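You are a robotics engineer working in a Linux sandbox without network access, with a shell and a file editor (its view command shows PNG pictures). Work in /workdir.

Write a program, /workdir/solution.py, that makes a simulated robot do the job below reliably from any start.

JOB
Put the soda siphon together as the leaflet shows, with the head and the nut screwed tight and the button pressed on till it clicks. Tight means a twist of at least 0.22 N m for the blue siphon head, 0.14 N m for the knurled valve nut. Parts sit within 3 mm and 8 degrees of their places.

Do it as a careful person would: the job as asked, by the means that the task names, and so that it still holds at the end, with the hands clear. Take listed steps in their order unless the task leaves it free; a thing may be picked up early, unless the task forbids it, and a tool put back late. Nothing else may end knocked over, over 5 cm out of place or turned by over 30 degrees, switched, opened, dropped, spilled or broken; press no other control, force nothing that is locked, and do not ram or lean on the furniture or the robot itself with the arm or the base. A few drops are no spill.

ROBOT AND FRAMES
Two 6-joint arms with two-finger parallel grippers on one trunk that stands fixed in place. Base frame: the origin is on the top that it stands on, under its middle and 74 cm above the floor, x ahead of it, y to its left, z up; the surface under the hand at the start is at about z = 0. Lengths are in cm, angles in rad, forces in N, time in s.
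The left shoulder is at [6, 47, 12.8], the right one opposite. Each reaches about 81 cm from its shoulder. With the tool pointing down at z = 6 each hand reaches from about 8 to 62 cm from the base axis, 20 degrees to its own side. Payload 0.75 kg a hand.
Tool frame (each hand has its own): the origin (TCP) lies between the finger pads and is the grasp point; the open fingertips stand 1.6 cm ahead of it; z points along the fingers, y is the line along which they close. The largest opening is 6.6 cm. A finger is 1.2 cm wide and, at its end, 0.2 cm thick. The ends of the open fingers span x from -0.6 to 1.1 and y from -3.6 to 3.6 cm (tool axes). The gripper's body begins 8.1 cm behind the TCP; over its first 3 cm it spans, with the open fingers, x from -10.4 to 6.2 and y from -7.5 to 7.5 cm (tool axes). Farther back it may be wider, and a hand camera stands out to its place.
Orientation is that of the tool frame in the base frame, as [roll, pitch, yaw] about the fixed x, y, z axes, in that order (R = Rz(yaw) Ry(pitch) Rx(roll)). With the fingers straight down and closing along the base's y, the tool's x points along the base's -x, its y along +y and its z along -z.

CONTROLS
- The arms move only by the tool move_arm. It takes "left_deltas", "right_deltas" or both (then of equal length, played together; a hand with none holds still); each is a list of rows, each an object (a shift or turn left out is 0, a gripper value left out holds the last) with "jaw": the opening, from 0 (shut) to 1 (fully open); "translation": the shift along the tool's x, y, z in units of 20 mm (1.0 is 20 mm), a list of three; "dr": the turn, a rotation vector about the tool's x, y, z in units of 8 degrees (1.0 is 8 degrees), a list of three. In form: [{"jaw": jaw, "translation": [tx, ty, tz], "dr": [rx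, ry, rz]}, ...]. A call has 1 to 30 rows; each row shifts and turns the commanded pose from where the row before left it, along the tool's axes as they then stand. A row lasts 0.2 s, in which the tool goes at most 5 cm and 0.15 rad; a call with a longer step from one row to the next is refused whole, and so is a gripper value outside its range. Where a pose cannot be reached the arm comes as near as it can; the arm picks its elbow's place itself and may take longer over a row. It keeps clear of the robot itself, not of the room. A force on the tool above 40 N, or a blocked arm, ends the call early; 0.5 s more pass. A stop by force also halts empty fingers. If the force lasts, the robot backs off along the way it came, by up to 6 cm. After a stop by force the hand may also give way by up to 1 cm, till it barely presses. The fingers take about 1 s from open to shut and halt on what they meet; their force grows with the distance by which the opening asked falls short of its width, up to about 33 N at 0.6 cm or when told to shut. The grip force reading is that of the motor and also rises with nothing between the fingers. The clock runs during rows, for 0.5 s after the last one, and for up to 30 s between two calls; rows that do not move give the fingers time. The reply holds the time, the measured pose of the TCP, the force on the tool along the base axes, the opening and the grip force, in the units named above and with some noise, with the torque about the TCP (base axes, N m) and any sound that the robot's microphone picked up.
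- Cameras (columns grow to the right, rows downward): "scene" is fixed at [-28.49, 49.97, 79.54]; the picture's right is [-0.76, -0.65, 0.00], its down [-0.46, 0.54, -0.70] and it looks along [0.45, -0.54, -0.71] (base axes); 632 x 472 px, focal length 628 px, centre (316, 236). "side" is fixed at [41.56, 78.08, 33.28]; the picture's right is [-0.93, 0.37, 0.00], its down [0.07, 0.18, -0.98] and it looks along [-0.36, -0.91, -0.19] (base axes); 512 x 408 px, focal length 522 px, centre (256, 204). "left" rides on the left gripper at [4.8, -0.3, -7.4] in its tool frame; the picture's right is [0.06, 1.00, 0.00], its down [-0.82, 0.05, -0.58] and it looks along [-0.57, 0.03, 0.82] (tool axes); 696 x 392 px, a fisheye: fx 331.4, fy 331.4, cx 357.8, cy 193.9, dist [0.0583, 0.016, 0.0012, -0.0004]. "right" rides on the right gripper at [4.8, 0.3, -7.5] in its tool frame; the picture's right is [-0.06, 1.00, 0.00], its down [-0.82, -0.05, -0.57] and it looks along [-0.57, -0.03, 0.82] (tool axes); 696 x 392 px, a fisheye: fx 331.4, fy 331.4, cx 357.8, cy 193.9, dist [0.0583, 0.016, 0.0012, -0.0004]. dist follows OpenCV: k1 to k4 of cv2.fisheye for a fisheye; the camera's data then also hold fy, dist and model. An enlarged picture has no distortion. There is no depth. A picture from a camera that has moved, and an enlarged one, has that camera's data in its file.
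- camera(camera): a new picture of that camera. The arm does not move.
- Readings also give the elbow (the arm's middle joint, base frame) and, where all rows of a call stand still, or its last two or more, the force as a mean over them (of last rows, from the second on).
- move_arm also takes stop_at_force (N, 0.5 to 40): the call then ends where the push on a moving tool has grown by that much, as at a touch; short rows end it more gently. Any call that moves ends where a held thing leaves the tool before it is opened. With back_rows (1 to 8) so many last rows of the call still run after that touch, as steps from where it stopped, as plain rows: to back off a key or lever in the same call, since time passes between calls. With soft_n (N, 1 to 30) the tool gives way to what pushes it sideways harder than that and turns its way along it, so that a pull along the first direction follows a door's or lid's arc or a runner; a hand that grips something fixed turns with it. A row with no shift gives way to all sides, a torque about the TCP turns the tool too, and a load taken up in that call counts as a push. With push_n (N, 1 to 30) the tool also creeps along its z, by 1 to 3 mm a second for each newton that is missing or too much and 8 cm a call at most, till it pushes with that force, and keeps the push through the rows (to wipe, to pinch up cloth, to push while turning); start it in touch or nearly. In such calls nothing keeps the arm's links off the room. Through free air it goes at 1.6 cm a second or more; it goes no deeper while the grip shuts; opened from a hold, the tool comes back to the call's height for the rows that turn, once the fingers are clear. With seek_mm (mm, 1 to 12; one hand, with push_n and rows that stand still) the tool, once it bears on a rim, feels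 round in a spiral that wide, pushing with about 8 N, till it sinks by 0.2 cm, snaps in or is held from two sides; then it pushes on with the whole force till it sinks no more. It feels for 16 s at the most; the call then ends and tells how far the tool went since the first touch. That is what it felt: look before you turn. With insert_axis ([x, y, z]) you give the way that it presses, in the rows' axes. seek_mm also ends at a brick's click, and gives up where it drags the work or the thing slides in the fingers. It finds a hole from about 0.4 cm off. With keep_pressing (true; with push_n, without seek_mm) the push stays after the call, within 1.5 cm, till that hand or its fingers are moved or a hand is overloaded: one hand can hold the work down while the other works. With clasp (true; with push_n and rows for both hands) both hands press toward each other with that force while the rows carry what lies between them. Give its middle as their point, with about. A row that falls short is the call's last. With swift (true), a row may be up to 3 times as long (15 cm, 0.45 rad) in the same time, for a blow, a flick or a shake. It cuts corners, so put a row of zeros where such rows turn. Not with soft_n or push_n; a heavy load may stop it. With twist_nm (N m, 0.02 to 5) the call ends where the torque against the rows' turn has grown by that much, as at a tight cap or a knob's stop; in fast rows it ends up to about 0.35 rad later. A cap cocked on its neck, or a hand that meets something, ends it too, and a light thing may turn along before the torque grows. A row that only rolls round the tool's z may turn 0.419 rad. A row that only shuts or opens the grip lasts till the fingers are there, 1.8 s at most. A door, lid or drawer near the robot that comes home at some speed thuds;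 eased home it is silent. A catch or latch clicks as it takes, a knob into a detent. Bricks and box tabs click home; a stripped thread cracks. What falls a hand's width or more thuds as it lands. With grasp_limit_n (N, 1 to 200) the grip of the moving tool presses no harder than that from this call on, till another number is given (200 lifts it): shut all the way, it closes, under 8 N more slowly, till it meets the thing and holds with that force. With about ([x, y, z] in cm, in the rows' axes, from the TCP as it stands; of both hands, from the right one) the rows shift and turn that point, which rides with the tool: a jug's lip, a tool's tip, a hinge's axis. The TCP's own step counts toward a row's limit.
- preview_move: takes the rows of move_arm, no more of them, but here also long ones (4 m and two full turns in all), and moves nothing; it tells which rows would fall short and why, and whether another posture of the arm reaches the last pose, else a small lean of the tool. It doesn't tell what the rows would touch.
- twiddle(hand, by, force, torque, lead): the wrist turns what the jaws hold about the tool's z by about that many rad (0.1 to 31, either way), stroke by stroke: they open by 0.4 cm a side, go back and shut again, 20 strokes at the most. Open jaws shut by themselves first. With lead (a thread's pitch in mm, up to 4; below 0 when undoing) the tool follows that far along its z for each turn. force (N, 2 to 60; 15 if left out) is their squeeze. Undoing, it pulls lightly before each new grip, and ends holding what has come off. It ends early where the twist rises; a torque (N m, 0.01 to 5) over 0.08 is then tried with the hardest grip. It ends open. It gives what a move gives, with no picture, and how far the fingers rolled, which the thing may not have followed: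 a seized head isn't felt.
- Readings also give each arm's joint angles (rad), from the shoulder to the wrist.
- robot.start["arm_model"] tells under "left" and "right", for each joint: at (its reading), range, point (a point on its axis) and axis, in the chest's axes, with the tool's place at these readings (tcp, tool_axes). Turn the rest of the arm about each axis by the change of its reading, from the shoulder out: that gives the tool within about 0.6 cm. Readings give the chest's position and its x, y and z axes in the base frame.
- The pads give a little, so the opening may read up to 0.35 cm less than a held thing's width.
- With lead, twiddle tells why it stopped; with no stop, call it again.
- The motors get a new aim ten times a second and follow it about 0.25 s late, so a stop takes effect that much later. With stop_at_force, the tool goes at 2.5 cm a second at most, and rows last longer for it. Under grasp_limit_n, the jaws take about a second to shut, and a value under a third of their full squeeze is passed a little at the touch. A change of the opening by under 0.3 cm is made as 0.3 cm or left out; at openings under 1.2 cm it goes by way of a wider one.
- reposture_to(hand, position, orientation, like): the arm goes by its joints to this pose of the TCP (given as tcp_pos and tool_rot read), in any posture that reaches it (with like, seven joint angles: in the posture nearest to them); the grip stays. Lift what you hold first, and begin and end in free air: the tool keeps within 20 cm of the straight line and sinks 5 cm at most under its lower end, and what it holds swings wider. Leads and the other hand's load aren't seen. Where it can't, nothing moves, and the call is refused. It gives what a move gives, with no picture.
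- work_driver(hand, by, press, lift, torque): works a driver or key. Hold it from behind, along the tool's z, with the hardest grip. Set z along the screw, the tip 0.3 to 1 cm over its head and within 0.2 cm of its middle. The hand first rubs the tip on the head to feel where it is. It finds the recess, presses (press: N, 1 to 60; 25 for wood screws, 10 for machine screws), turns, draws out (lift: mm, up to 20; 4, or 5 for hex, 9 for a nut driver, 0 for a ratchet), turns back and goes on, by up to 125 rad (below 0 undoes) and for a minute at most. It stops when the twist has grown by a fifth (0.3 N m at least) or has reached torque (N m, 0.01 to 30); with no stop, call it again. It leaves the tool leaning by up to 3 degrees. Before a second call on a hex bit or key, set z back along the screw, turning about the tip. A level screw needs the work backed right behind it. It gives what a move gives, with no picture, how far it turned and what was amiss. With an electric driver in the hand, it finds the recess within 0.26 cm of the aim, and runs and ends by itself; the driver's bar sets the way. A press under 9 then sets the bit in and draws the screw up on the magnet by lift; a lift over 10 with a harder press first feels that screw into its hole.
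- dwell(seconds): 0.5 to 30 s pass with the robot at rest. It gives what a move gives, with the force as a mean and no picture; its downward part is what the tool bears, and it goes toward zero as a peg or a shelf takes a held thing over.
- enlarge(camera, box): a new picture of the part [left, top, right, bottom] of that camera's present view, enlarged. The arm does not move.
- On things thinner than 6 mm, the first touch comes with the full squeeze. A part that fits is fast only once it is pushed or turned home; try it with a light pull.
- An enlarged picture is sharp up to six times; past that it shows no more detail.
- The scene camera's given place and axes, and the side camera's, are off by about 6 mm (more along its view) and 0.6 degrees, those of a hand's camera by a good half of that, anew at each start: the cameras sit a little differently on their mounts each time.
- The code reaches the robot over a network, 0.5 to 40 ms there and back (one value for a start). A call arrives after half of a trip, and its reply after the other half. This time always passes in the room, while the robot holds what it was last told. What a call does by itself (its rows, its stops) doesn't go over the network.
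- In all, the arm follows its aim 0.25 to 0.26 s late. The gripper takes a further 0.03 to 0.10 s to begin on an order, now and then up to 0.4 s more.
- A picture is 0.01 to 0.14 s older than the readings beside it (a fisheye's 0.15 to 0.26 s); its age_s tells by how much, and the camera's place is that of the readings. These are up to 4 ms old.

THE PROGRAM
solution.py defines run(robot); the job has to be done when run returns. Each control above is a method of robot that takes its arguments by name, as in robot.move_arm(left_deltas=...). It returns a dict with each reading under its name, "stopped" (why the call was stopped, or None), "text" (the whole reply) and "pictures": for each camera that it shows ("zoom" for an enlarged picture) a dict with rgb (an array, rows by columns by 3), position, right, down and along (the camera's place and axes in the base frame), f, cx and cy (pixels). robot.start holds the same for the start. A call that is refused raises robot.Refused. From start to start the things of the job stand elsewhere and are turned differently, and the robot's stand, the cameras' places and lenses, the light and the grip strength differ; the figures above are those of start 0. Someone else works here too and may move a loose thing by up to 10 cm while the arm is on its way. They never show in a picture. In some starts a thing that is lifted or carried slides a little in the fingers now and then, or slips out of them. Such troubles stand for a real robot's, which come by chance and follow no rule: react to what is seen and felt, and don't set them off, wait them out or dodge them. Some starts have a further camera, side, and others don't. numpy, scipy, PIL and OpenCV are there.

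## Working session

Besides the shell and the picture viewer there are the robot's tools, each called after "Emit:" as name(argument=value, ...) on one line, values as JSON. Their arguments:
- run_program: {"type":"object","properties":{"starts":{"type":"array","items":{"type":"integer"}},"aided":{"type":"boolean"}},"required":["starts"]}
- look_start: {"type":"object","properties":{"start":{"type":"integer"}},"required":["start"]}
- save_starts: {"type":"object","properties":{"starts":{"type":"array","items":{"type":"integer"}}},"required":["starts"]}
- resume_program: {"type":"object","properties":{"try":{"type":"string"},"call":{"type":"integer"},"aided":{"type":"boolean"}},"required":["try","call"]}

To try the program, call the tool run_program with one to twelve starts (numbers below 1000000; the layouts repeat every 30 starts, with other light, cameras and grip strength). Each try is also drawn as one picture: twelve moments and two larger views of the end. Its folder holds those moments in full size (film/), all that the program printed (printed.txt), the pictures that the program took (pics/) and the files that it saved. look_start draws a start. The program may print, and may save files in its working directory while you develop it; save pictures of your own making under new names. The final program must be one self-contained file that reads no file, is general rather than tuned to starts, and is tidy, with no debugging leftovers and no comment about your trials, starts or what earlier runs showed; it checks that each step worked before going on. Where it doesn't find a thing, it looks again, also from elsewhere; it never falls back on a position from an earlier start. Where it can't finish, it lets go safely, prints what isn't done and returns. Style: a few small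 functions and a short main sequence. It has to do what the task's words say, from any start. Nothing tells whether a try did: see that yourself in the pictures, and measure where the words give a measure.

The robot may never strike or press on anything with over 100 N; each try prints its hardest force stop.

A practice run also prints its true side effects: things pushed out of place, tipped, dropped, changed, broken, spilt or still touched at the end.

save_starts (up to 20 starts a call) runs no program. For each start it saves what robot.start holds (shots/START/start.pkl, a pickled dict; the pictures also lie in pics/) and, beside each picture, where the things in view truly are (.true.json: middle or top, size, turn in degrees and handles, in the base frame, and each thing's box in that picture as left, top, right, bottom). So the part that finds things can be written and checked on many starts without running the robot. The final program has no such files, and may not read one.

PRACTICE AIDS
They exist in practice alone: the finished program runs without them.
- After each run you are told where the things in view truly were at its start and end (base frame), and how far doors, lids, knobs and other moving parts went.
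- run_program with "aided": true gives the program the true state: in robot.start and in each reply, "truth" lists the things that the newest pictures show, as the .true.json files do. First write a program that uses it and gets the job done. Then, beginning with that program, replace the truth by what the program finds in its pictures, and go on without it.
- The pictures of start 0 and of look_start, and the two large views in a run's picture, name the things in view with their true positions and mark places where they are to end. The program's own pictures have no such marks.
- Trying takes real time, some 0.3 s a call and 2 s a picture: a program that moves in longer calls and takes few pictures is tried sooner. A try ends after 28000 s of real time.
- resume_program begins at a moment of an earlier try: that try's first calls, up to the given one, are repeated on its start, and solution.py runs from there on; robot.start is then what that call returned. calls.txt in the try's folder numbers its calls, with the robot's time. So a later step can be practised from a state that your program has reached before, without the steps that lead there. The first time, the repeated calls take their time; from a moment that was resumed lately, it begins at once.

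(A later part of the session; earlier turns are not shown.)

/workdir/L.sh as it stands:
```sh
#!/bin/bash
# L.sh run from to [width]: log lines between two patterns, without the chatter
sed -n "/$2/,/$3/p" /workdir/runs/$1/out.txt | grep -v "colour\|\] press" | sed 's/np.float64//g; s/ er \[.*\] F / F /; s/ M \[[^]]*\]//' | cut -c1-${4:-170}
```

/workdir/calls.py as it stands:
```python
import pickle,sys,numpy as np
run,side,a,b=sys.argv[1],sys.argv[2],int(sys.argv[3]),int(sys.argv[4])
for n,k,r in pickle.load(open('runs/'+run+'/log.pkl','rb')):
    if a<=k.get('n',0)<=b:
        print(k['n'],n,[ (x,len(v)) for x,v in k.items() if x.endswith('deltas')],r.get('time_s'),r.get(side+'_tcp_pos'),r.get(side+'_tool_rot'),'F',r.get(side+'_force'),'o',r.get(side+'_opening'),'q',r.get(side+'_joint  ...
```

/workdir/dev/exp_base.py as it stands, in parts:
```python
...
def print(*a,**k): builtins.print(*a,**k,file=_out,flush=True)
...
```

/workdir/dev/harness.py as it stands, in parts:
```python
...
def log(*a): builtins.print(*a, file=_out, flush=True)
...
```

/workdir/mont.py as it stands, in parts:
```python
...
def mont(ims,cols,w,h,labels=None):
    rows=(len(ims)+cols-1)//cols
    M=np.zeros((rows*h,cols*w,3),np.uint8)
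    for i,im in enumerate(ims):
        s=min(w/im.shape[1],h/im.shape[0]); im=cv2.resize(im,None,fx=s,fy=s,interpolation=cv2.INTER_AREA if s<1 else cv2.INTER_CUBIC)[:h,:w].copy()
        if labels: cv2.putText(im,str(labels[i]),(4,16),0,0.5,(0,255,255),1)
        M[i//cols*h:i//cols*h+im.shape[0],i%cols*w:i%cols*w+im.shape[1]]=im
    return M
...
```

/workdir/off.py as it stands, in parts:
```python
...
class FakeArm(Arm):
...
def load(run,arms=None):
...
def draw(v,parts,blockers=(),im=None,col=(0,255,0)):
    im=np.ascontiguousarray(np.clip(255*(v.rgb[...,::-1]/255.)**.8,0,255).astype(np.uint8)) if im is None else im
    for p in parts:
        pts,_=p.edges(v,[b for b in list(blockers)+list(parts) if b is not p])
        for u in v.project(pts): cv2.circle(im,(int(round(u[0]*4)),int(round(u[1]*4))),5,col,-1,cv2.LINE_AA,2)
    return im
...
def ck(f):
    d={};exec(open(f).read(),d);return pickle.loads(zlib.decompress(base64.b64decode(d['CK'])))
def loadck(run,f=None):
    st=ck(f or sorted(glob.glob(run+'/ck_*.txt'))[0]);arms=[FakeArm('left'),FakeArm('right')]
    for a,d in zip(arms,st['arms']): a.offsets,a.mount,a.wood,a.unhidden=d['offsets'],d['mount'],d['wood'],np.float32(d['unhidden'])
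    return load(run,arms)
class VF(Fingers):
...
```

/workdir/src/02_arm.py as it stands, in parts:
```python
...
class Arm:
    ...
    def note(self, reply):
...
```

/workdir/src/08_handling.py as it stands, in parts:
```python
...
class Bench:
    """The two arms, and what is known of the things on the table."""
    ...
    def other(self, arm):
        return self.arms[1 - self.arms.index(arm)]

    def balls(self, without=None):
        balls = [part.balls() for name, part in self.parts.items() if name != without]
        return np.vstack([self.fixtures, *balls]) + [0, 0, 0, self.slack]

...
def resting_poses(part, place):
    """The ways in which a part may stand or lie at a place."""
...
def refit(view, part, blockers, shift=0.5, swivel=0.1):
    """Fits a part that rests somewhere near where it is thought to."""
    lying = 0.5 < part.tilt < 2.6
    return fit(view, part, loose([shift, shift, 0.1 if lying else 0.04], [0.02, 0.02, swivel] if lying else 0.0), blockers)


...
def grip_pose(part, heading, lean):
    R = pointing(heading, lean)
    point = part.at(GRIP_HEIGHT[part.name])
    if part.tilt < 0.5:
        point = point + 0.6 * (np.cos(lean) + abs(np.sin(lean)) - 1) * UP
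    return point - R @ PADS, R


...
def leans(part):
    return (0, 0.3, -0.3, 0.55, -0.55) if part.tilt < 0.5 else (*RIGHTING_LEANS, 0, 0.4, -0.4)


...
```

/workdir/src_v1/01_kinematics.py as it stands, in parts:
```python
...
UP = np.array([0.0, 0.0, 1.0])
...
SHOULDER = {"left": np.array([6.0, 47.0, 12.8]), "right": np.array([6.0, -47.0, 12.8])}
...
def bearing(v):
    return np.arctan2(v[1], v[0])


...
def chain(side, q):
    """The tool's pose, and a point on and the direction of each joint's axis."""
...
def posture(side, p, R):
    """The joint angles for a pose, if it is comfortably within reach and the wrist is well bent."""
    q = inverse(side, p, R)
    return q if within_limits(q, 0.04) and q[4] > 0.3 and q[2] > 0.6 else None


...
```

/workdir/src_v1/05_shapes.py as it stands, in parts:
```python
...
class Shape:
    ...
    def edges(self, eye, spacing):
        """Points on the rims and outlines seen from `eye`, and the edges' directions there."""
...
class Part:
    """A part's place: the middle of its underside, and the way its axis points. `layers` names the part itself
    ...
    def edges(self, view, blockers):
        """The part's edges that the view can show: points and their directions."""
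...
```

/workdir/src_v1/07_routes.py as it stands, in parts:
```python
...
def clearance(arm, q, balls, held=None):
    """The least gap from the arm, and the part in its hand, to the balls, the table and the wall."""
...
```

```bash
cd /workdir; grep -n "TROUBLE\|STOPPED\|CHECKPOINT.*[0-9] call" runs/025_start68/out.txt | cut -c1-130; python3 - <<'E'
import pickle,numpy as np
for run in ('025_start68','025_start67'):
  L=pickle.load(open(f'runs/{run}/log.pkl','rb'))
  for i,(n,k,r) in enumerate(L):
    if r.get('stopped'):
        side='left' if 'left hand' in r['stopped'] else 'right'
        for j in range(i-2,i+3):
            n,k,r=L[j]
            if side+'_tcp_pos' not in r: continue
            tr={t['name'].split()[-1]:t for t in r.get('truth') or []}
            near=min(tr.values(),key=lambda t:np.linalg.norm(np.array(t['centre'])-r[side+'_tcp_pos'])) if tr else None
            print(k['n'],n,len(k.get(side+'_deltas',[])),r['time_s'],r[side+'_tcp_pos'],'o',r[side+'_opening'],r[side+'_gripper_force'],near and (near['name'][-6:],near['centre'],near['tilt']),(r.get('stopped') or '')[:18],r.get('heard') or '')
        print()
E
```

```text
1:CHECKPOINT bottle0 call 58 t 110.7
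13:CHECKPOINT tube0 call 86 t 158.9
38:CHECKPOINT seal0 call 118 t 200.6
56:[147] STOPPED stopped in row 2 (left hand): the held thing left the tool; the commanded pose is now the measured one
57:TROUBLE 147 the left arm was stopped: stopped in row 2 (left hand): the held thing left the tool; the commanded pose is now the
62:CHECKPOINT seal1 call 159 t 259.4
70:[174] STOPPED stopped in row 3 (left hand): the held thing left the tool; the commanded pose is now the measured one
71:TROUBLE 174 the left arm was stopped: stopped in row 3 (left hand): the held thing left the tool; the commanded pose is now the
72:CHECKPOINT seal2 call 177 t 279.4
108:CHECKPOINT head0 call 232 t 340.8
118:[247] STOPPED stopped in row 7 (right hand): the held thing left the tool; the commanded pose is now the measured one
119:TROUBLE 247 the right arm was stopped: stopped in row 7 (right hand): the held thing left the tool; the commanded pose is now 
120:CHECKPOINT head1 call 251 t 370.6
161:[318] STOPPED stopped in row 6 (left hand): the held thing left the tool; the commanded pose is now the measured one
162:TROUBLE 318 the left arm was stopped: stopped in row 6 (left hand): the held thing left the tool; the commanded pose is now th
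163:CHECKPOINT head2 call 322 t 484.4
231:CHECKPOINT pin0 call 432 t 669.5
258:CHECKPOINT nut0 call 465 t 710.5
331:CHECKPOINT button0 call 582 t 901.3
145 move_arm 2 236.3 [6.82, 17.79, 20.69] o 2.66 4.9 ('k seal', [7.4, 17.5, 19.7], 1)  
146 move_arm 2 237.2 [6.89, 17.75, 20.44] o 2.66 5.4 ('k seal', [7.5, 17.4, 19.4], 1)  
147 move_arm 2 239.1 [6.87, 17.75, 20.22] o 2.66 33.0 ('k seal', [7.5, 17.4, 19.3], 1) stopped in row 2 ( 
148 move_arm 4 240.4 [6.87, 17.75, 20.22] o 2.66 32.4 ('k seal', [7.5, 17.4, 19.3], 1)  
149 move_arm 6 242.1 [6.73, 17.78, 23.69] o 2.7 32.4 ('k seal', [7.4, 17.5, 22.8], 1)  

172 move_arm 2 272.0 [35.0, 26.65, 1.71] o 6.59 0.0 ('k seal', [35.0, 26.6, 0.5], 0)  
173 move_arm 2 272.9 [35.0, 26.64, 1.71] o 6.59 1.0 ('k seal', [35.0, 26.6, 0.5], 0)  
174 move_arm 4 275.3 [34.83, 26.48, 1.71] o 2.66 1.9 ('k seal', [34.9, 26.4, 0.5], 0) stopped in row 3 ( 
175 move_arm 1 276.5 [34.88, 26.43, 1.73] o 3.26 0.1 ('k seal', [34.9, 26.4, 0.5], 0)  
176 move_arm 4 278.4 [34.92, 26.38, 1.77] o 6.55 0.0 ('k seal', [35.0, 26.4, 0.5], 0)  

245 move_arm 2 361.5 [19.04, -17.57, 3.57] o 6.59 0.1 ('n head', [17.8, -19.2, 1.6], 105)  
246 move_arm 4 363.2 [19.1, -17.56, 3.59] o 4.74 32.8 ('n head', [17.8, -19.1, 1.7], 105)  
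247 move_arm 7 365.6 [19.21, -17.54, 6.64] o 0.0 23.9 ('n head', [19.7, -18.2, 1.7], 106) stopped in row 7 ( 
248 move_arm 4 366.9 [19.2, -17.56, 6.63] o 0.0 23.4 ('n head', [19.7, -18.2, 1.7], 106)  
249 move_arm 1 367.6 [19.17, -17.54, 6.62] o 0.0 23.8 ('n head', [19.7, -18.2, 1.7], 106)  

316 move_arm 4 474.4 [20.09, -2.37, 2.03] o 4.66 32.7 ('n head', [18.6, -3.5, 3.3], 0)  
317 move_arm 7 476.8 [20.05, -2.3, 4.93] o 4.07 33.0 ('n head', [18.3, -3.7, 3.8], 0)  
318 move_arm 30 479.1 [14.8, -0.4, 9.71] o 0.0 25.6 ('n head', [17.3, -1.3, 3.3], 0) stopped in row 6 ( 
319 move_arm 4 480.4 [14.81, -0.4, 9.71] o 0.0 25.2 ('n head', [17.3, -1.3, 3.3], 0)  
320 move_arm 1 481.4 [14.87, -0.55, 9.91] o 0.0 25.0 ('n head', [17.3, -1.3, 3.3], 0)  

166 move_arm 2 294.5 [6.83, 17.16, 20.51] o 2.69 4.5 ('k seal', [6.0, 17.1, 19.7], 1)  
167 move_arm 2 295.4 [6.86, 17.04, 20.29] o 2.65 5.0 ('k seal', [6.0, 17.0, 19.5], 1)  
168 move_arm 2 297.3 [6.89, 17.08, 20.03] o 2.69 4.5 ('k seal', [6.1, 17.0, 19.3], 5) stopped in row 2 ( 
169 move_arm 4 298.8 [6.89, 17.08, 20.04] o 2.69 28.0 ('k seal', [6.1, 17.0, 19.3], 5)  
170 move_arm 6 300.6 [6.87, 17.11, 23.48] o 2.69 28.7 ('k seal', [6.1, 17.1, 22.7], 5)  

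193 move_arm 2 329.3 [27.3, 17.38, 1.48] o 6.6 0.0 ('k seal', [26.8, 17.0, 0.5], 0)  
194 move_arm 4 331.4 [27.33, 17.42, 1.47] o 2.69 7.2 ('k seal', [26.9, 17.1, 0.5], 0)  
195 move_arm 7 333.2 [27.31, 17.42, 3.33] o 2.58 4.0 ('k seal', [26.9, 17.1, 2.3], 0) stopped in row 4 ( 
196 move_arm 4 334.8 [27.26, 17.38, 3.32] o 2.07 26.7 ('k seal', [26.8, 17.1, 2.3], 0)  
197 move_arm 2 335.7 [27.48, 17.03, 4.95] o 2.07 26.3 ('k seal', [27.0, 16.7, 4.0], 1)  
```

```bash
cd /workdir; ls runs/025_start66/pics | sed -n '30,50p' | tr '\n' ' '; python3 calls.py 025_start66 right 180 188 | cut -c1-180; cat mont.py | head -20
```

```text
053_right.png 057_right.json 057_right.png 061_right.json 061_right.png 064_right.json 064_right.png 068_right.json 068_right.png 072_right.json 072_right.png 080_left.json 080_left.png 081_zoom.json 081_zoom.png 084_zoom.json 084_zoom.png 088_zoom.json 088_zoom.png 109_left.json 109_left.png 180 enlarge [] None None None F None o None q None  
181 move_arm [('right_deltas', 7)] 283.6 [0.13, -29.42, 6.53] [-3.082, -0.669, 0.518] F [-9.8, 3.3, 15.5] o 6.44 q [2.564, -0.267, 0.0, 2.62, -0.677, 1.173, -0.724]  
182 move_arm [('right_deltas', 1)] 284.3 [0.18, -29.4, 6.48] [-3.081, -0.667, 0.515] F [-9.6, 3.0, 15.2] o 6.44 q [2.562, -0.267, 0.0, 2.621, -0.679, 1.169, -0.721]  
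183 enlarge [] None None None F None o None q None  
184 move_arm [('right_deltas', 9)] 286.2 [1.14, -28.55, 5.04] [-3.072, -0.667, 0.508] F [-10.9, 6.5, 14.2] o 6.37 q [2.498, -0.227, 0.0, 2.655, -0.737, 1.082, -0.696]  
185 move_arm [('right_deltas', 2)] 286.9 [1.16, -28.55, 5.01] [-3.072, -0.667, 0.508] F [-11.6, 5.7, 13.7] o 6.37 q [2.498, -0.225, 0.0, 2.655, -0.737, 1.08, -0.696]  
186 move_arm [('right_deltas', 2)] 287.8 [1.18, -28.56, 5.0] [-3.072, -0.667, 0.508] F [-11.5, 5.8, 12.9] o 6.37 q [2.496, -0.225, 0.0, 2.656, -0.737, 1.08, -0.696]  
187 move_arm [('right_deltas', 2)] 288.7 [1.2, -28.56, 5.0] [-3.072, -0.667, 0.508] F [-11.1, 6.8, 13.8] o 6.35 q [2.496, -0.225, 0.0, 2.656, -0.737, 1.08, -0.696]  
188 move_arm [('right_deltas', 4)] 290.4 [1.71, -28.92, 4.67] [-3.103, -0.676, 0.526] F [-1.6, 1.1, 7.2] o 3.8 q [2.492, -0.216, 0.0, 2.669, -0.735, 1.082, -0.702]  
import numpy as np,cv2,sys
def mont(ims,cols,w,h,labels=None):
    rows=(len(ims)+cols-1)//cols
    M=np.zeros((rows*h,cols*w,3),np.uint8)
    for i,im in enumerate(ims):
        s=min(w/im.shape[1],h/im.shape[0]); im=cv2.resize(im,None,fx=s,fy=s,interpolation=cv2.INTER_AREA if s<1 else cv2.INTER_CUBIC)[:h,:w].copy()
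        if labels: cv2.putText(im,str(labels[i]),(4,16),0,0.5,(0,255,255),1)
        M[i//cols*h:i//cols*h+im.shape[0],i%cols*w:i%cols*w+im.shape[1]]=im
    return M
if __name__=="__main__":
    out,cols,w=sys.argv[1],int(sys.argv[2]),int(sys.argv[3])
    fs=sys.argv[4:]
    ims=[cv2.imread(f) for f in fs]
    h=int(w*max(i.shape[0]/i.shape[1] for i in ims))
    cv2.imwrite(out,mont(ims,cols,w,h,[f.split('/')[-1][:-4] for f in fs]))
```

```bash
cd /workdir; ls runs/025_start66/pics | grep png | tail -22 | tr '\n' ' '; python3 calls.py 025_start66 right 177 180 | cut -c1-180; ls runs/025_start66/film; f=$(ls runs/025_start66/pics/*.png | sort -t/ -k4 | tail -4); python3 mont.py v/a.png 2 600 $f
```

```text
167_zoom.png 186_zoom.png 207_right.png 208_zoom.png 211_zoom.png 214_zoom.png 227_right.png 228_zoom.png 232_zoom.png 235_zoom.png 247_right.png 248_zoom.png 251_zoom.png 255_zoom.png 266_right.png 267_zoom.png 271_zoom.png 274_zoom.png 286_right.png 287_zoom.png 290_zoom.png 293_zoom.png 177 enlarge [] None None None F None o None q None  
178 move_arm [('right_deltas', 21)] 280.6 [-1.56, -31.02, 9.4] [-3.11, -0.67, 0.519] F [-10.3, 5.5, -1.4] o 6.6 q [2.665, -0.314, 0.0, 2.534, -0.585, 1.344, -0.747]  
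179 reposture_to [] 281.3 [-1.56, -31.03, 9.4] [-3.11, -0.67, 0.52] F [-10.9, 5.4, -0.8] o 6.6 q [2.667, -0.316, 0.0, 2.536, -0.585, 1.344, -0.747]  
180 enlarge [] None None None F None o None q None  
00_0s.png
01_28s.png
02_47s.png
03_73s.png
04_90s.png
05_130s.png
06_154s.png
07_195s.png
08_228s.png
09_286s.png
10_344s.png
11_419s.png
```

```bash
cd /workdir; P=runs/025_start66; python3 mont.py v/a.png 2 640 $P/pics/207_right.png $P/pics/211_zoom.png $P/pics/214_zoom.png $P/film/09_286s.png
```

```text
(no output)
```

View /workdir/v/a.png

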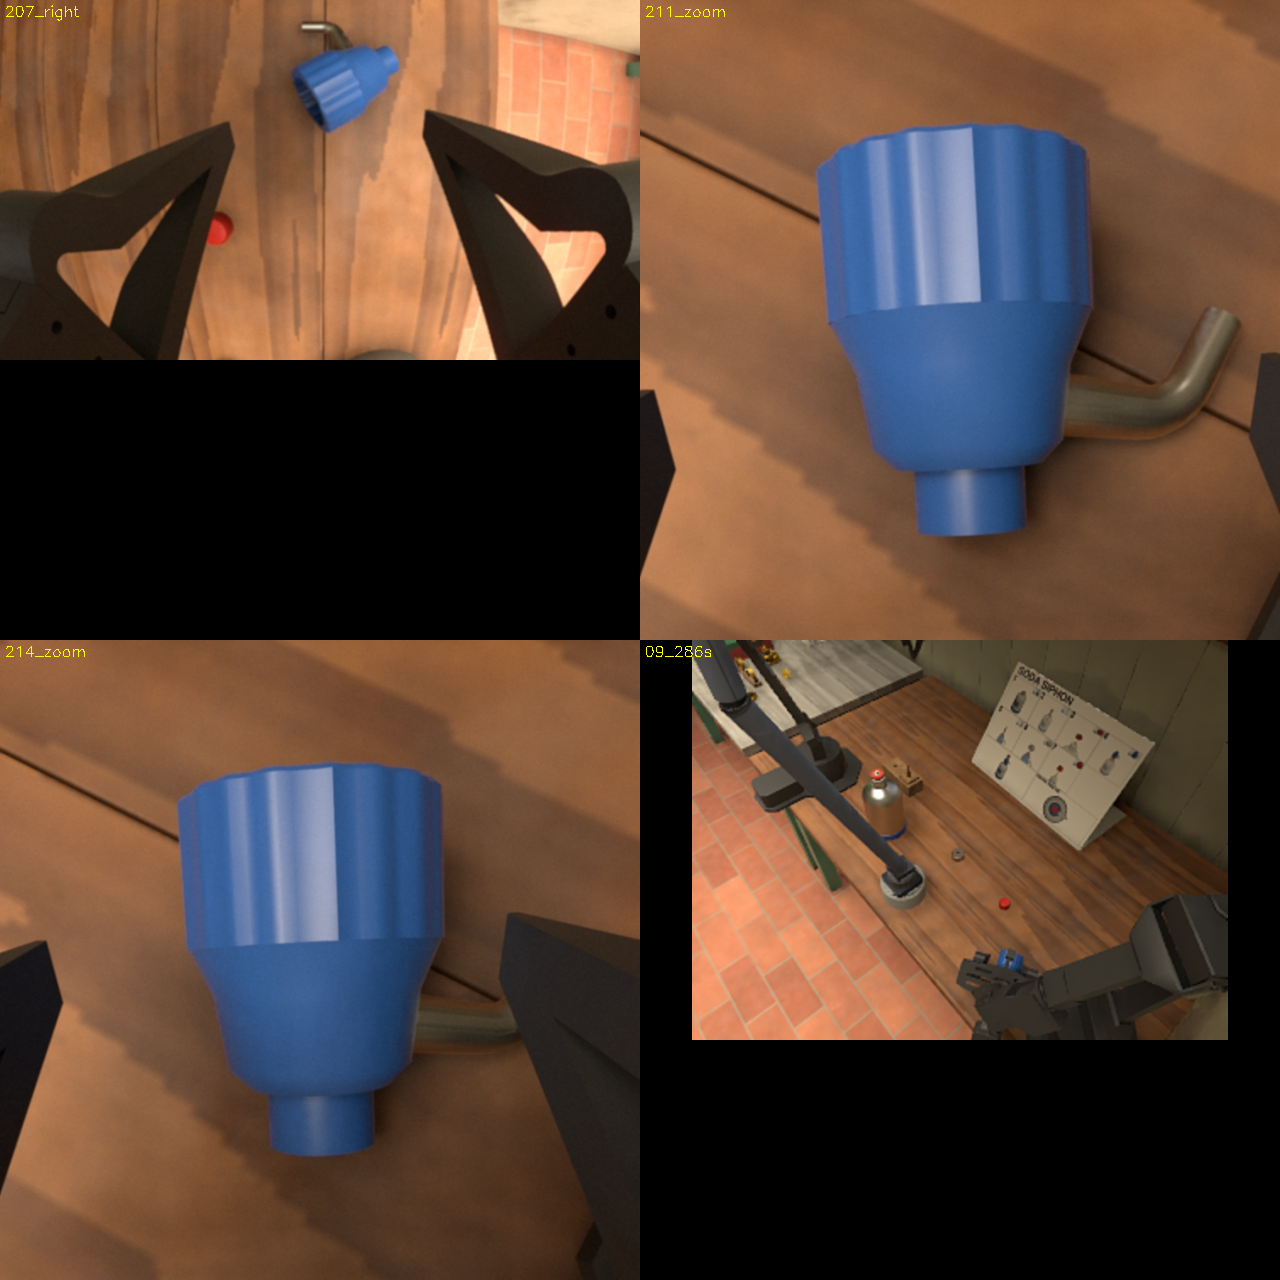

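```bash
cd /workdir; python3 - <<'E'
from off import *
L=pickle.load(open('runs/025_start66/log.pkl','rb'))
for n,k,r in L:
    if k.get('n') in (181,184): print(r['text'][:300].replace('\n',' | '))
arms,views,truth=loadck('runs/025_start66')
a=arms[1]
for n,k,r in L:
    if k.get('n') in (178,181,184,188):
        a.note(r);p,R,j,_=chain('right',a.q)
        print(k['n'],'tcp',p,'elbow',j[2],'wrist',j[3]);
        for y in (-7.5,7.5): print('   rail',p+R@[0,y,-8.1],'mid',p+R@[0,y*.75,-4])
        print('   bulge',p+R@[-10.4,0,-8.1],p+R@[-13,0,-12],'cam',p+R@[6,0,-7])
E
python3 - <<'E'
import cv2
im=cv2.imread('/workdir/runs/025_start66/film/09_286s.png');print(im.shape)
h,w=im.shape[:2]
a=cv2.resize(im[int(h*.55):,int(w*.4):],None,fx=2.6,fy=2.6,interpolation=cv2.INTER_CUBIC)
b=cv2.resize(im[:int(h*.5),:int(w*.45)],None,fx=2.4,fy=2.4,interpolation=cv2.INTER_CUBIC)
from mont import mont
import numpy as np
g=lambda x:(255*(x/255.)**.6).astype(np.uint8)
cv2.imwrite('/workdir/v/a.png',mont([g(a),g(b)],2,800,560))
E
```

```text
time_s: 283.6 | left_tcp_pos: [33.6, 38.39, 31.59] | left_tool_rot: [-3.086, 0.084, 2.892] | left_force: [-5.0, 0.3, -2.8] | left_moment: [0.05, -0.11, 0.03] | left_opening: 6.55 | left_gripper_force: 0.0 | left_joint angles: [0.265, -0.251, 0.0, 1.548, 0.056, 1.761, 0.024] | left_elbow: [4.41, 47.4, 43.29] | right_t
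time_s: 286.2 | left_tcp_pos: [33.61, 38.39, 31.59] | left_tool_rot: [-3.086, 0.084, 2.892] | left_force: [-3.6, 0.9, -2.9] | left_moment: [0.02, -0.11, 0.02] | left_opening: 6.55 | left_gripper_force: 0.0 | left_joint angles: [0.265, -0.251, 0.0, 1.546, 0.056, 1.761, 0.024] | left_elbow: [4.41, 47.4, 43.29] | right_
178 tcp [ -0.62 -31.1    9.83] elbow [  9.05 -48.59  43.2 ] wrist [-12.03 -37.59  24.92]
   rail [ -8.94 -27.21  15.95] mid [ -5.68 -27.51  12.85]
   rail [ -1.55 -40.26  15.93] mid [ -0.13 -37.3   12.84]
   bulge [-12.07 -37.59   9.11] [-16.01 -39.82  10.35] cam [ -0.68 -31.15  19.05]
181 tcp [  1.1  -29.51   6.95] elbow [  7.65 -48.08  43.33] wrist [-10.02 -36.47  22.05]
   rail [ -7.22 -25.87  13.23] mid [ -3.99 -26.06  10.09]
   rail [  0.41 -38.79  12.9 ] mid [  1.74 -35.74   9.84]
   bulge [-10.24 -36.19   6.25] [-14.12 -38.52   7.49] cam [  1.15 -29.72  16.17]
184 tcp [  2.12 -28.65   5.46] elbow [  6.59 -47.45  43.39] wrist [ -8.93 -35.66  20.58]
   rail [ -6.15 -25.03  11.8 ] mid [ -2.94 -25.2    8.65]
   rail [  1.44 -37.95  11.35] mid [  2.76 -34.9    8.31]
   bulge [ -9.24 -35.3    4.78] [-13.12 -37.62   6.03] cam [  2.22 -28.91  14.67]
188 tcp [  2.68 -29.02   5.11] elbow [  6.36 -47.27  43.39] wrist [ -8.68 -35.76  20.12]
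   rail [ -5.71 -25.28  11.23] mid [ -2.44 -25.51   8.14]
   rail [  1.87 -38.22  11.15] mid [  3.25 -35.22   8.08]
   bulge [ -8.68 -35.66   4.32] [-12.58 -37.96   5.53] cam [  2.6  -29.12  14.33]
(400, 640, 3)
```

View /workdir/v/a.png

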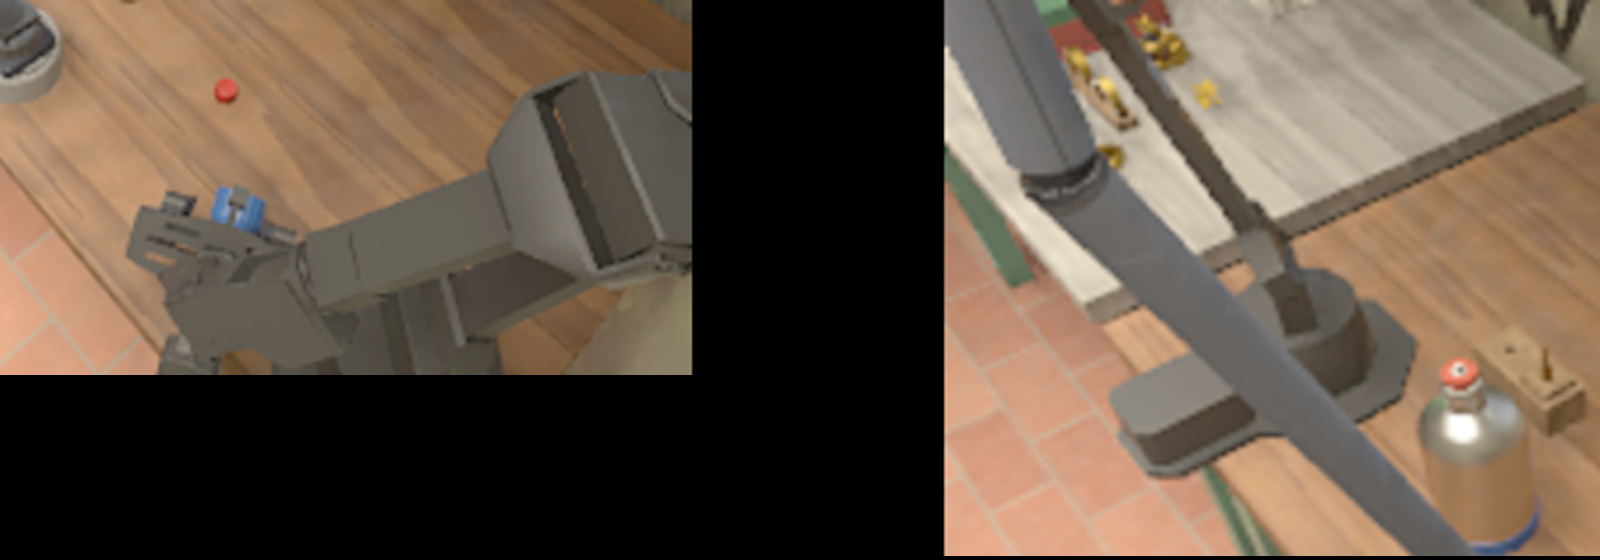

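```bash
cd /workdir; ./L.sh 025_start69 "CHECKPOINT bottle0" "CHECKPOINT tube0" | grep -v "at grip\|gripped\|lifted"; ./L.sh 025_start69 "CHECKPOINT seal0" "CHECKPOINT seal1" 150 | grep -v "at grip\|gripped\|lifted\|^pick" | head -8;  ./L.sh 025_start65 "CHECKPOINT nut0" "CHECKPOINT nut_held" 150| grep -v "at grip\|gripped\|lifted"; ./L.sh 025_start65 "CHECKPOINT button0" "CHECKPOINT button_held" 150| grep -v "at grip\|gripped\|lifted"; python3 - <<'E'
import pickle,json,glob
print(sorted(glob.glob('/workdir/shots/9/*')+glob.glob('/workdir/shots/9/pics/*')))
E
```

```text
CHECKPOINT bottle0 call 58 t 106.3
find bottle 63 [ 9.   10.5   8.75] [ 8.98 10.08 -0.05] [0. 0. 1.] 0.79 terr [ 0.08 -0.12 -0.1 ] tilt 0
move bottle left ((-1.4901825498947086), 0) [ 6.5 16.5 17.2] [-1.55 30.5  17.2   0.    0.  ]
pick bottle 66 left -1.49 0 [ 8.98 10.16 -0.05] [-0.    0.07  0.  ] 0.76 terr [ 0.08 -0.04 -0.1 ] tilt 0
pick bottle 69 left -1.49 0 [ 8.99 10.16 -0.04] [0.01 0.08 0.01] 0.69 terr [ 0.09 -0.04 -0.09] tilt 0
[78] put p [ 6.59 16.53 17.13] e [0.09 0.03 0.29] F [-0.7, -2.5, 18.3] o 3.43 23.6
find bottle 85 [ 6.64 16.58  8.75] [ 6.74 16.69 -0.04] [0. 0. 1.] 0.77 terr [ 0.14 -0.11 -0.09] tilt 0
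CHECKPOINT tube0 call 85 t 166.2
CHECKPOINT seal0 call 120 t 212.2
find seal 124 [21.5  18.    0.45] [21.72 18.34 -0.02] [0. 0. 1.] 0.7 terr [ 0.22 -0.26 -0.07] tilt 0
TROUBLE 124 neither arm has room to move the seal {'bottle': ([6.6, 16.8, 8.8], 0), 'tube': ([6.5, 16.7, 10.3], 0), 'seal': ([21.5, 18.6, 0.5], 0), 'p
find bottle 128 [ 6.74 16.55  9.55] [ 6.69 16.64 -0.  ] [0. 0. 1.] 0.59 terr [ 0.09 -0.16 -0.05] tilt 0
move bottle left ((-1.5481498997150307), 0) [ 2.  19.5 17.2] [-1.72 27.79 17.2   0.    0.  ]
[142] put p [ 2.02 19.55 17.04] e [ 0.02  0.05 -0.05] F [0.5, -8.8, 2.7] o 3.43 23.7
find bottle 149 [ 2.11 19.61  9.55] [ 2.13 19.55 -0.06] [0. 0. 1.] 0.64 terr [ 0.23  0.05 -0.11] tilt 0
move bottle left ((-1.7107176660475176), 0) [ 6.5 16.5 17.2] [-1.55 30.5  17.2   0.    0.  ]
CHECKPOINT nut0 call 421 t 651.3
find nut 426 [11.5   6.    0.85] [9.89 5.42 1.54] [-1.   -0.01  0.03] 0.7 terr [-2.66 -0.69  0.67] tilt 0
find nut 427 [11.5  6.   0. ] [9.88 4.85 1.55] [-1.   -0.01  0.03] 0.71 terr [-2.67 -1.26  0.68] tilt 0
find nut 428 [-0.9  3.6  0. ] [-2.93  3.77  1.59] [ 0.54 -0.84  0.  ] 0.6 terr [-14.17  -3.04   0.69] tilt 0
TROUBLE 428 neither arm has room to move the nut {'bottle': ([27.2, -26.7, 8.8], 0), 'tube': ([27.2, -26.7, 10.3], 0), 'seal': ([27.2, -26.7, 18.3], 0
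CHECKPOINT nut1 call 428 t 659.5
find nut 432 [-2.47  3.06  1.59] [-4.49  2.57  1.57] [-0.96  0.29 -0.  ] 0.53 terr [-17.    -3.28   0.67] tilt 0
find nut 433 [11.13  5.86  0.  ] [11.56  5.79  0.  ] [0. 0. 1.] 0.61 terr [-0.14 -0.31 -0.05] tilt 0
pick nut 437 right 1.0 0 [11.54  5.91  0.04] [-0.02  0.12  0.04] 0.63 terr [-0.16 -0.19 -0.01] tilt 0
pick nut 440 right 1.0 0 [11.54  5.92  0.02] [-0.02  0.14  0.01] 0.62 terr [-0.16 -0.18 -0.03] tilt 0
CHECKPOINT nut_held call 446 t 698.0
CHECKPOINT button0 call 540 t 854.2
find button 545 [32.   25.5   0.82] [32.33 25.69 -0.06] [0. 0. 1.] 0.89 terr [-0.27 -0.01 -0.03] tilt 0
move button left ((-0.6804238702201557), 0) [14.    0.    1.95] [-1.4  47.68  1.95  0.    0.  ]
pick button 548 left -0.68 0 [33.34 24.8  -0.05] [ 1.01 -0.89  0.01] 0.14 terr [  2.74 -10.3   -0.02] tilt 0
TROUBLE 548 the button is no longer where it was {'bottle': ([26.8, -27.5, 8.8], 0), 'tube': ([26.9, -27.5, 10.3], 0), 'seal': ([26.8, -27.5, 18.3], 0
CHECKPOINT button1 call 548 t 865.0
find button 552 [32.33 25.69  0.77] [33.11 24.67  1.33] [0.51 0.86 0.  ] 0.19 terr [ 2.94 -9.72  0.53] tilt 0
find button 556 [32.33 25.69  0.77] [30.98 24.17  1.31] [1.   0.01 0.  ] 0.24 terr [  1.21 -10.92   0.51] tilt 0
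find button 557 [29.93 34.49  0.  ] [30.2  34.99 -0.  ] [0. 0. 1.] 0.84 terr [-0.4  -0.11  0.02] tilt 0
move button left ((-0.4608174978439484), 0) [14.    0.    1.95] [-1.4  47.68  1.95  0.    0.  ]
pick button 560 left -0.46 0 [30.26 35.06 -0.05] [ 0.06  0.07 -0.05] 0.92 terr [-0.34 -0.04 -0.03] tilt 0
pick button 563 left -0.46 0 [30.25 35.04 -0.06] [ 0.05  0.05 -0.06] 0.9 terr [-0.35 -0.06 -0.04] tilt 0
[575] put p [14.1  -0.1   1.84] e [ 0.1  -0.1   0.29] F [2.5, -5.6, 10.4] o 2.42 32.6
find button 583 [14.11 -0.14  0.82] [14.2   0.08 -0.08] [0. 0. 1.] 0.75 terr [-0.1  -0.02 -0.05] tilt 0
pick button 586 right 0.69 0 [14.28  0.04 -0.15] [ 0.08 -0.05 -0.07] 0.89 terr [-0.02 -0.06 -0.12] tilt 0
pick button 589 right 0.69 0 [14.28  0.03 -0.14] [ 0.08 -0.05 -0.07] 0.85 terr [-0.02 -0.07 -0.12] tilt 0
CHECKPOINT button_held call 595 t 939.7
['/workdir/shots/9/pics', '/workdir/shots/9/pics/000_left.json', '/workdir/shots/9/pics/000_left.png', '/workdir/shots/9/pics/000_left.true.json', '/workdir/shots/9/pics/000_right.json', '/workdir/shots/9/pics/000_right.png', '/workdir/shots/9/pics/000_right.true.json', '/workdir/shots/9/pics/000_scene.json', '/workdir/shots/9/pics/000_scene.png', '/workdir/shots/9/pics/000_scene.true.json', '/workdir/shots/9/pics/000_side.json', '/workdir/shots/9/pics/000_side.png', '/workdir/shots/9/pics/000_side.true.json', '/workdir/shots/9/start.pkl']
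```

```bash
cd /workdir; cat > t14.py <<'E'
from off import *
arms,views,truth=loadck('runs/025_start65')
st=ck('runs/025_start65/ck_nut0.txt');parts={k:Part(*v) for k,v in st['parts'].items()}
ims=[]
for v in views:
    if 425<=v.n<=433:
        im=draw(v,[]);lab=str(v.n)
        if not v.fisheye:
            place={426:[11.5,6,.85],427:[11.5,6,0],428:[-.9,3.6,0],432:[-2.47,3.06,1.59],433:[11.13,5.86,0]}[v.n]
            oth=[VF(v)]+[p for k,p in parts.items() if k!='nut']
            fits=[refit(v,g,oth,.7,.2) for g in resting_poses(parts['nut'],np.array(place))]
            print(v.n,[(round(f.quality,2),len(f.edges(v,oth)[0])) for f in fits])
            im=draw(v,[max(fits,key=lambda f:f.quality)],oth)
        ims.append(im)
cv2.imwrite('v/a.png',mont(ims,4,400,400))
E
python3 t14.py; grep -A1 "find nut" runs/025_start65/out.txt | grep colour
```

```text
426 [(np.float64(0.65), 386), (np.float64(0.4), 350), (np.float64(0.52), 251), (np.float64(0.27), 314), (np.float64(0.26), 322), (np.float64(0.25), 324), (np.float64(0.2), 320), (np.float64(0.3), 314), (np.float64(0.36), 204), (np.float64(0.7), 269), (np.float64(0.29), 349), (np.float64(0.29), 345), (np.float64(0.23), 345), (np.float64(0.26), 353)]
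427 [(np.float64(0.65), 386), (np.float64(0.4), 350), (np.float64(0.52), 251), (np.float64(0.25), 312), (np.float64(0.24), 320), (np.float64(0.26), 322), (np.float64(0.24), 322), (np.float64(0.27), 318), (np.float64(0.44), 231), (np.float64(0.71), 266), (np.float64(0.29), 349), (np.float64(0.28), 345), (np.float64(0.21), 345), (np.float64(0.3), 353)]
428 [(np.float64(0.22), 384), (np.float64(0.21), 318), (np.float64(0.16), 212), (np.float64(0.21), 220), (np.float64(0.11), 279), (np.float64(0.16), 273), (np.float64(0.56), 281), (np.float64(0.15), 209), (np.float64(0.18), 192), (np.float64(0.22), 260), (np.float64(0.14), 239), (np.float64(0.17), 250), (np.float64(0.6), 332), (np.float64(0.13), 219)]
432 [(np.float64(0.14), 378), (np.float64(0.16), 312), (np.float64(0.1), 320), (np.float64(0.11), 322), (np.float64(0.19), 351), (np.float64(0.12), 357), (np.float64(0.18), 324), (np.float64(0.44), 314), (np.float64(0.53), 153), (np.float64(0.16), 339), (np.float64(0.17), 335), (np.float64(0.19), 327), (np.float64(0.17), 335), (np.float64(0.35), 357)]
433 [(np.float64(0.61), 378), (np.float64(0.48), 316), (np.float64(0.29), 345), (np.float64(0.32), 357), (np.float64(0.33), 322), (np.float64(0.29), 347), (np.float64(0.29), 365), (np.float64(0.29), 365), (np.float64(0.31), 326), (np.float64(0.44), 233), (np.float64(0.28), 353), (np.float64(0.31), 335), (np.float64(0.42), 325), (np.float64(0.43), 325)]
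   colour 0.03
   colour 0.00
   colour 0.85
   colour 0.10
   colour 0.67
```

View /workdir/v/a.png

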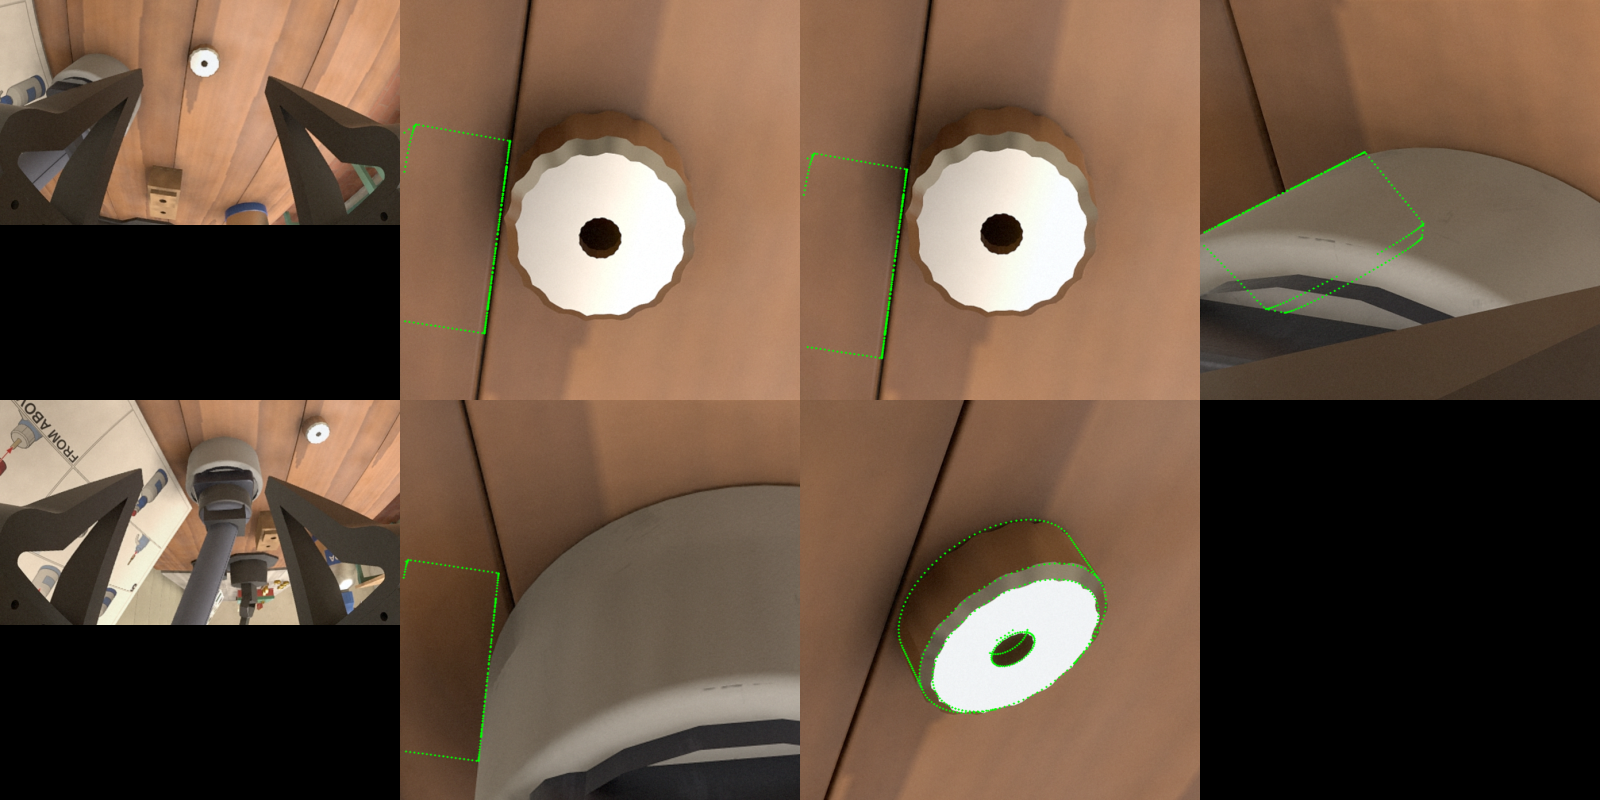

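```bash
cd /workdir; cat >> off.py <<'E'
def bench_of(f):
    st=ck(f);b=Bench.__new__(Bench);b.arms=[FakeArm('left'),FakeArm('right')];b.slack=0
    b.parts={k:Part(*v) for k,v in st['parts'].items()}; b.fixtures=np.float64(st['fixtures']); b.main=b.arms[st['main']]; b.helper=b.other(b.main); b.__dict__.update(st['extra'])
    for a,d in zip(b.arms,st['arms']): a.__dict__.update(d); a.held=None if d['held'] is None else Part(*d['held'])
    return b
E
python3 - <<'E'
from off import *
b=bench_of('runs/025_start69/ck_seal0.txt')
print({k:p.p for k,p in b.parts.items()})
for P0 in (b.parts['seal'].p,np.array([21.72,18.34,0])):
  part=Part('seal',P0);arm=b.main
  for lean in leans(part):
    out=bearing(part.p-SHOULDER[arm.side]);s=''
    for h in out+np.arange(-12,13)*.235:
        p,R=grip_pose(part,h,lean)
        s+=' %4.1f'%max(-9,min(clearance(arm,posture(arm.side,p+sh,R),b.balls(without='seal')) for sh in (0,3*UP,-2.5*R[:,2],-5*R[:,2])))
    print(lean,s)
p,R=grip_pose(part,out,0)
for k in ('bottle','head','nut','pin','button'): print(k,[round(clearance(arm,posture(arm.side,*grip_pose(part,h,0)),b.parts[k].balls()),1) for h in out+np.arange(-12,13,2)*.235])
print('fix',[round(clearance(arm,posture(arm.side,*grip_pose(part,h,0)),b.fixtures),1) for h in out+np.arange(-12,13,2)*.235])
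E
```

```text
{'head': array([27.5, 11. ,  0. ]), 'button': array([16. , -4.5,  0. ]), 'seal': array([21.5, 18. ,  0. ]), 'pin': array([21. , 25.5,  4. ]), 'nut': array([18.5,  5.5,  0. ]), 'bottle': array([ 6.74, 16.55,  0.  ])}
0   0.2 -0.7 -2.0 -3.0 -2.9 -2.7 -1.0 -1.0 -1.0 -1.0 -0.5  0.2  0.8  0.5 -0.5 -1.4 -1.3 -1.2 -1.4 -1.0 -1.0 -1.0 -1.0 -1.0 -0.1
0.3  -0.9 -0.6 -1.1 -1.2 -1.2 -1.7 -1.9 -1.0 -1.0 -0.8 -0.7 -0.7 -0.2 -0.7 -1.6 -1.9 -1.4 -1.2 -1.3 -1.0 -1.0 -1.0 -1.0 -1.0 -1.0
-0.3  -1.0 -1.9 -2.1 -4.7 -4.7 -3.0 -1.0 -1.0 -1.0 -1.0 -1.0 -1.0 -0.3 -0.2 -0.4 -1.1 -1.3 -1.2 -1.5 -2.0 -1.4 -1.0 -1.0 -0.7 -0.7
0.55  -9.0 -1.0 -1.0 -1.6 -1.3 -2.1 -2.9 -2.0 -1.1 -1.5 -1.6 -9.0 -9.0 -9.0 -2.6 -3.7 -2.8 -3.4 -2.8 -3.7 -2.6 -1.0 -1.4 -1.4 -9.0
-0.55  -9.0 -3.5 -3.2 -4.7 -4.7 -3.0 -4.0 -1.7 -1.0 -1.5 -1.0 -1.0 -1.6 -1.7 -1.5 -1.0 -1.2 -1.5 -1.8 -2.7 -2.4 -1.4 -1.6 -2.1 -9.0
0   0.1 -0.8 -1.7 -2.8 -2.6 -2.6 -1.3 -1.0 -1.0 -0.8 -0.4  0.0  0.5  0.4 -0.7 -1.7 -1.7 -1.5 -1.7 -1.3 -1.0 -1.0 -1.0 -0.6  0.2
0.3  -0.8 -0.7 -1.3 -1.6 -1.5 -1.9 -2.0 -1.3 -1.0 -0.4 -0.7 -0.7 -0.4 -0.8 -1.7 -2.0 -1.7 -1.5 -1.6 -1.0 -1.0 -1.0 -1.0 -1.0 -0.9
-0.3  -1.1 -1.9 -1.9 -4.7 -4.7 -3.1 -1.0 -1.0 -1.0 -1.0 -1.0 -0.7 -0.2 -0.2 -0.4 -1.3 -1.6 -1.5 -1.7 -1.9 -1.6 -1.0 -1.0 -0.6 -0.6
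0.55  -9.0 -1.0 -1.0 -1.5 -1.5 -2.0 -2.8 -2.3 -1.4 -1.5 -1.7 -9.0 -9.0 -9.0 -2.7 -3.6 -2.6 -3.2 -2.7 -3.4 -2.5 -1.0 -1.4 -1.0 -9.0
-0.55  -9.0 -3.2 -3.0 -4.7 -4.7 -3.1 -3.9 -1.6 -1.0 -1.5 -1.0 -1.0 -1.7 -1.7 -1.5 -1.0 -1.4 -1.5 -1.7 -2.5 -2.6 -1.7 -1.5 -2.0 -9.0
bottle [np.float64(2.3), np.float64(-1.7), np.float64(-2.6), np.float64(0.1), np.float64(1.9), np.float64(2.8), np.float64(2.0), np.float64(3.1), np.float64(3.8), np.float64(3.8), np.float64(3.2), np.float64(2.0), np.float64(2.9)]
head [np.float64(1.1), np.float64(-0.4), np.float64(-1.0), np.float64(-1.0), np.float64(-1.0), np.float64(-0.4), np.float64(1.0), np.float64(0.7), np.float64(-0.7), np.float64(-1.0), np.float64(-1.0), np.float64(-1.0), np.float64(0.2)]
nut [np.float64(4.2), np.float64(4.2), np.float64(4.2), np.float64(4.2), np.float64(4.2), np.float64(4.2), np.float64(4.2), np.float64(4.2), np.float64(4.2), np.float64(4.2), np.float64(4.2), np.float64(4.2), np.float64(4.2)]
pin [np.float64(1.5), np.float64(-0.8), np.float64(-0.4), np.float64(0.3), np.float64(1.3), np.float64(0.1), np.float64(0.5), np.float64(1.1), np.float64(-0.6), np.float64(-0.6), np.float64(1.2), np.float64(1.0), np.float64(1.0)]
button [np.float64(4.2), np.float64(4.2), np.float64(4.2), np.float64(4.2), np.float64(4.2), np.float64(4.2), np.float64(4.2), np.float64(4.2), np.float64(4.2), np.float64(4.2), np.float64(4.2), np.float64(4.2), np.float64(4.2)]
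fix [np.float64(0.1), np.float64(-1.6), np.float64(-1.5), np.float64(-1.3), np.float64(0.7), np.float64(1.6), np.float64(1.1), np.float64(-0.7), np.float64(-1.7), np.float64(-1.7), np.float64(-0.4), np.float64(1.1), np.float64(1.6)]
```

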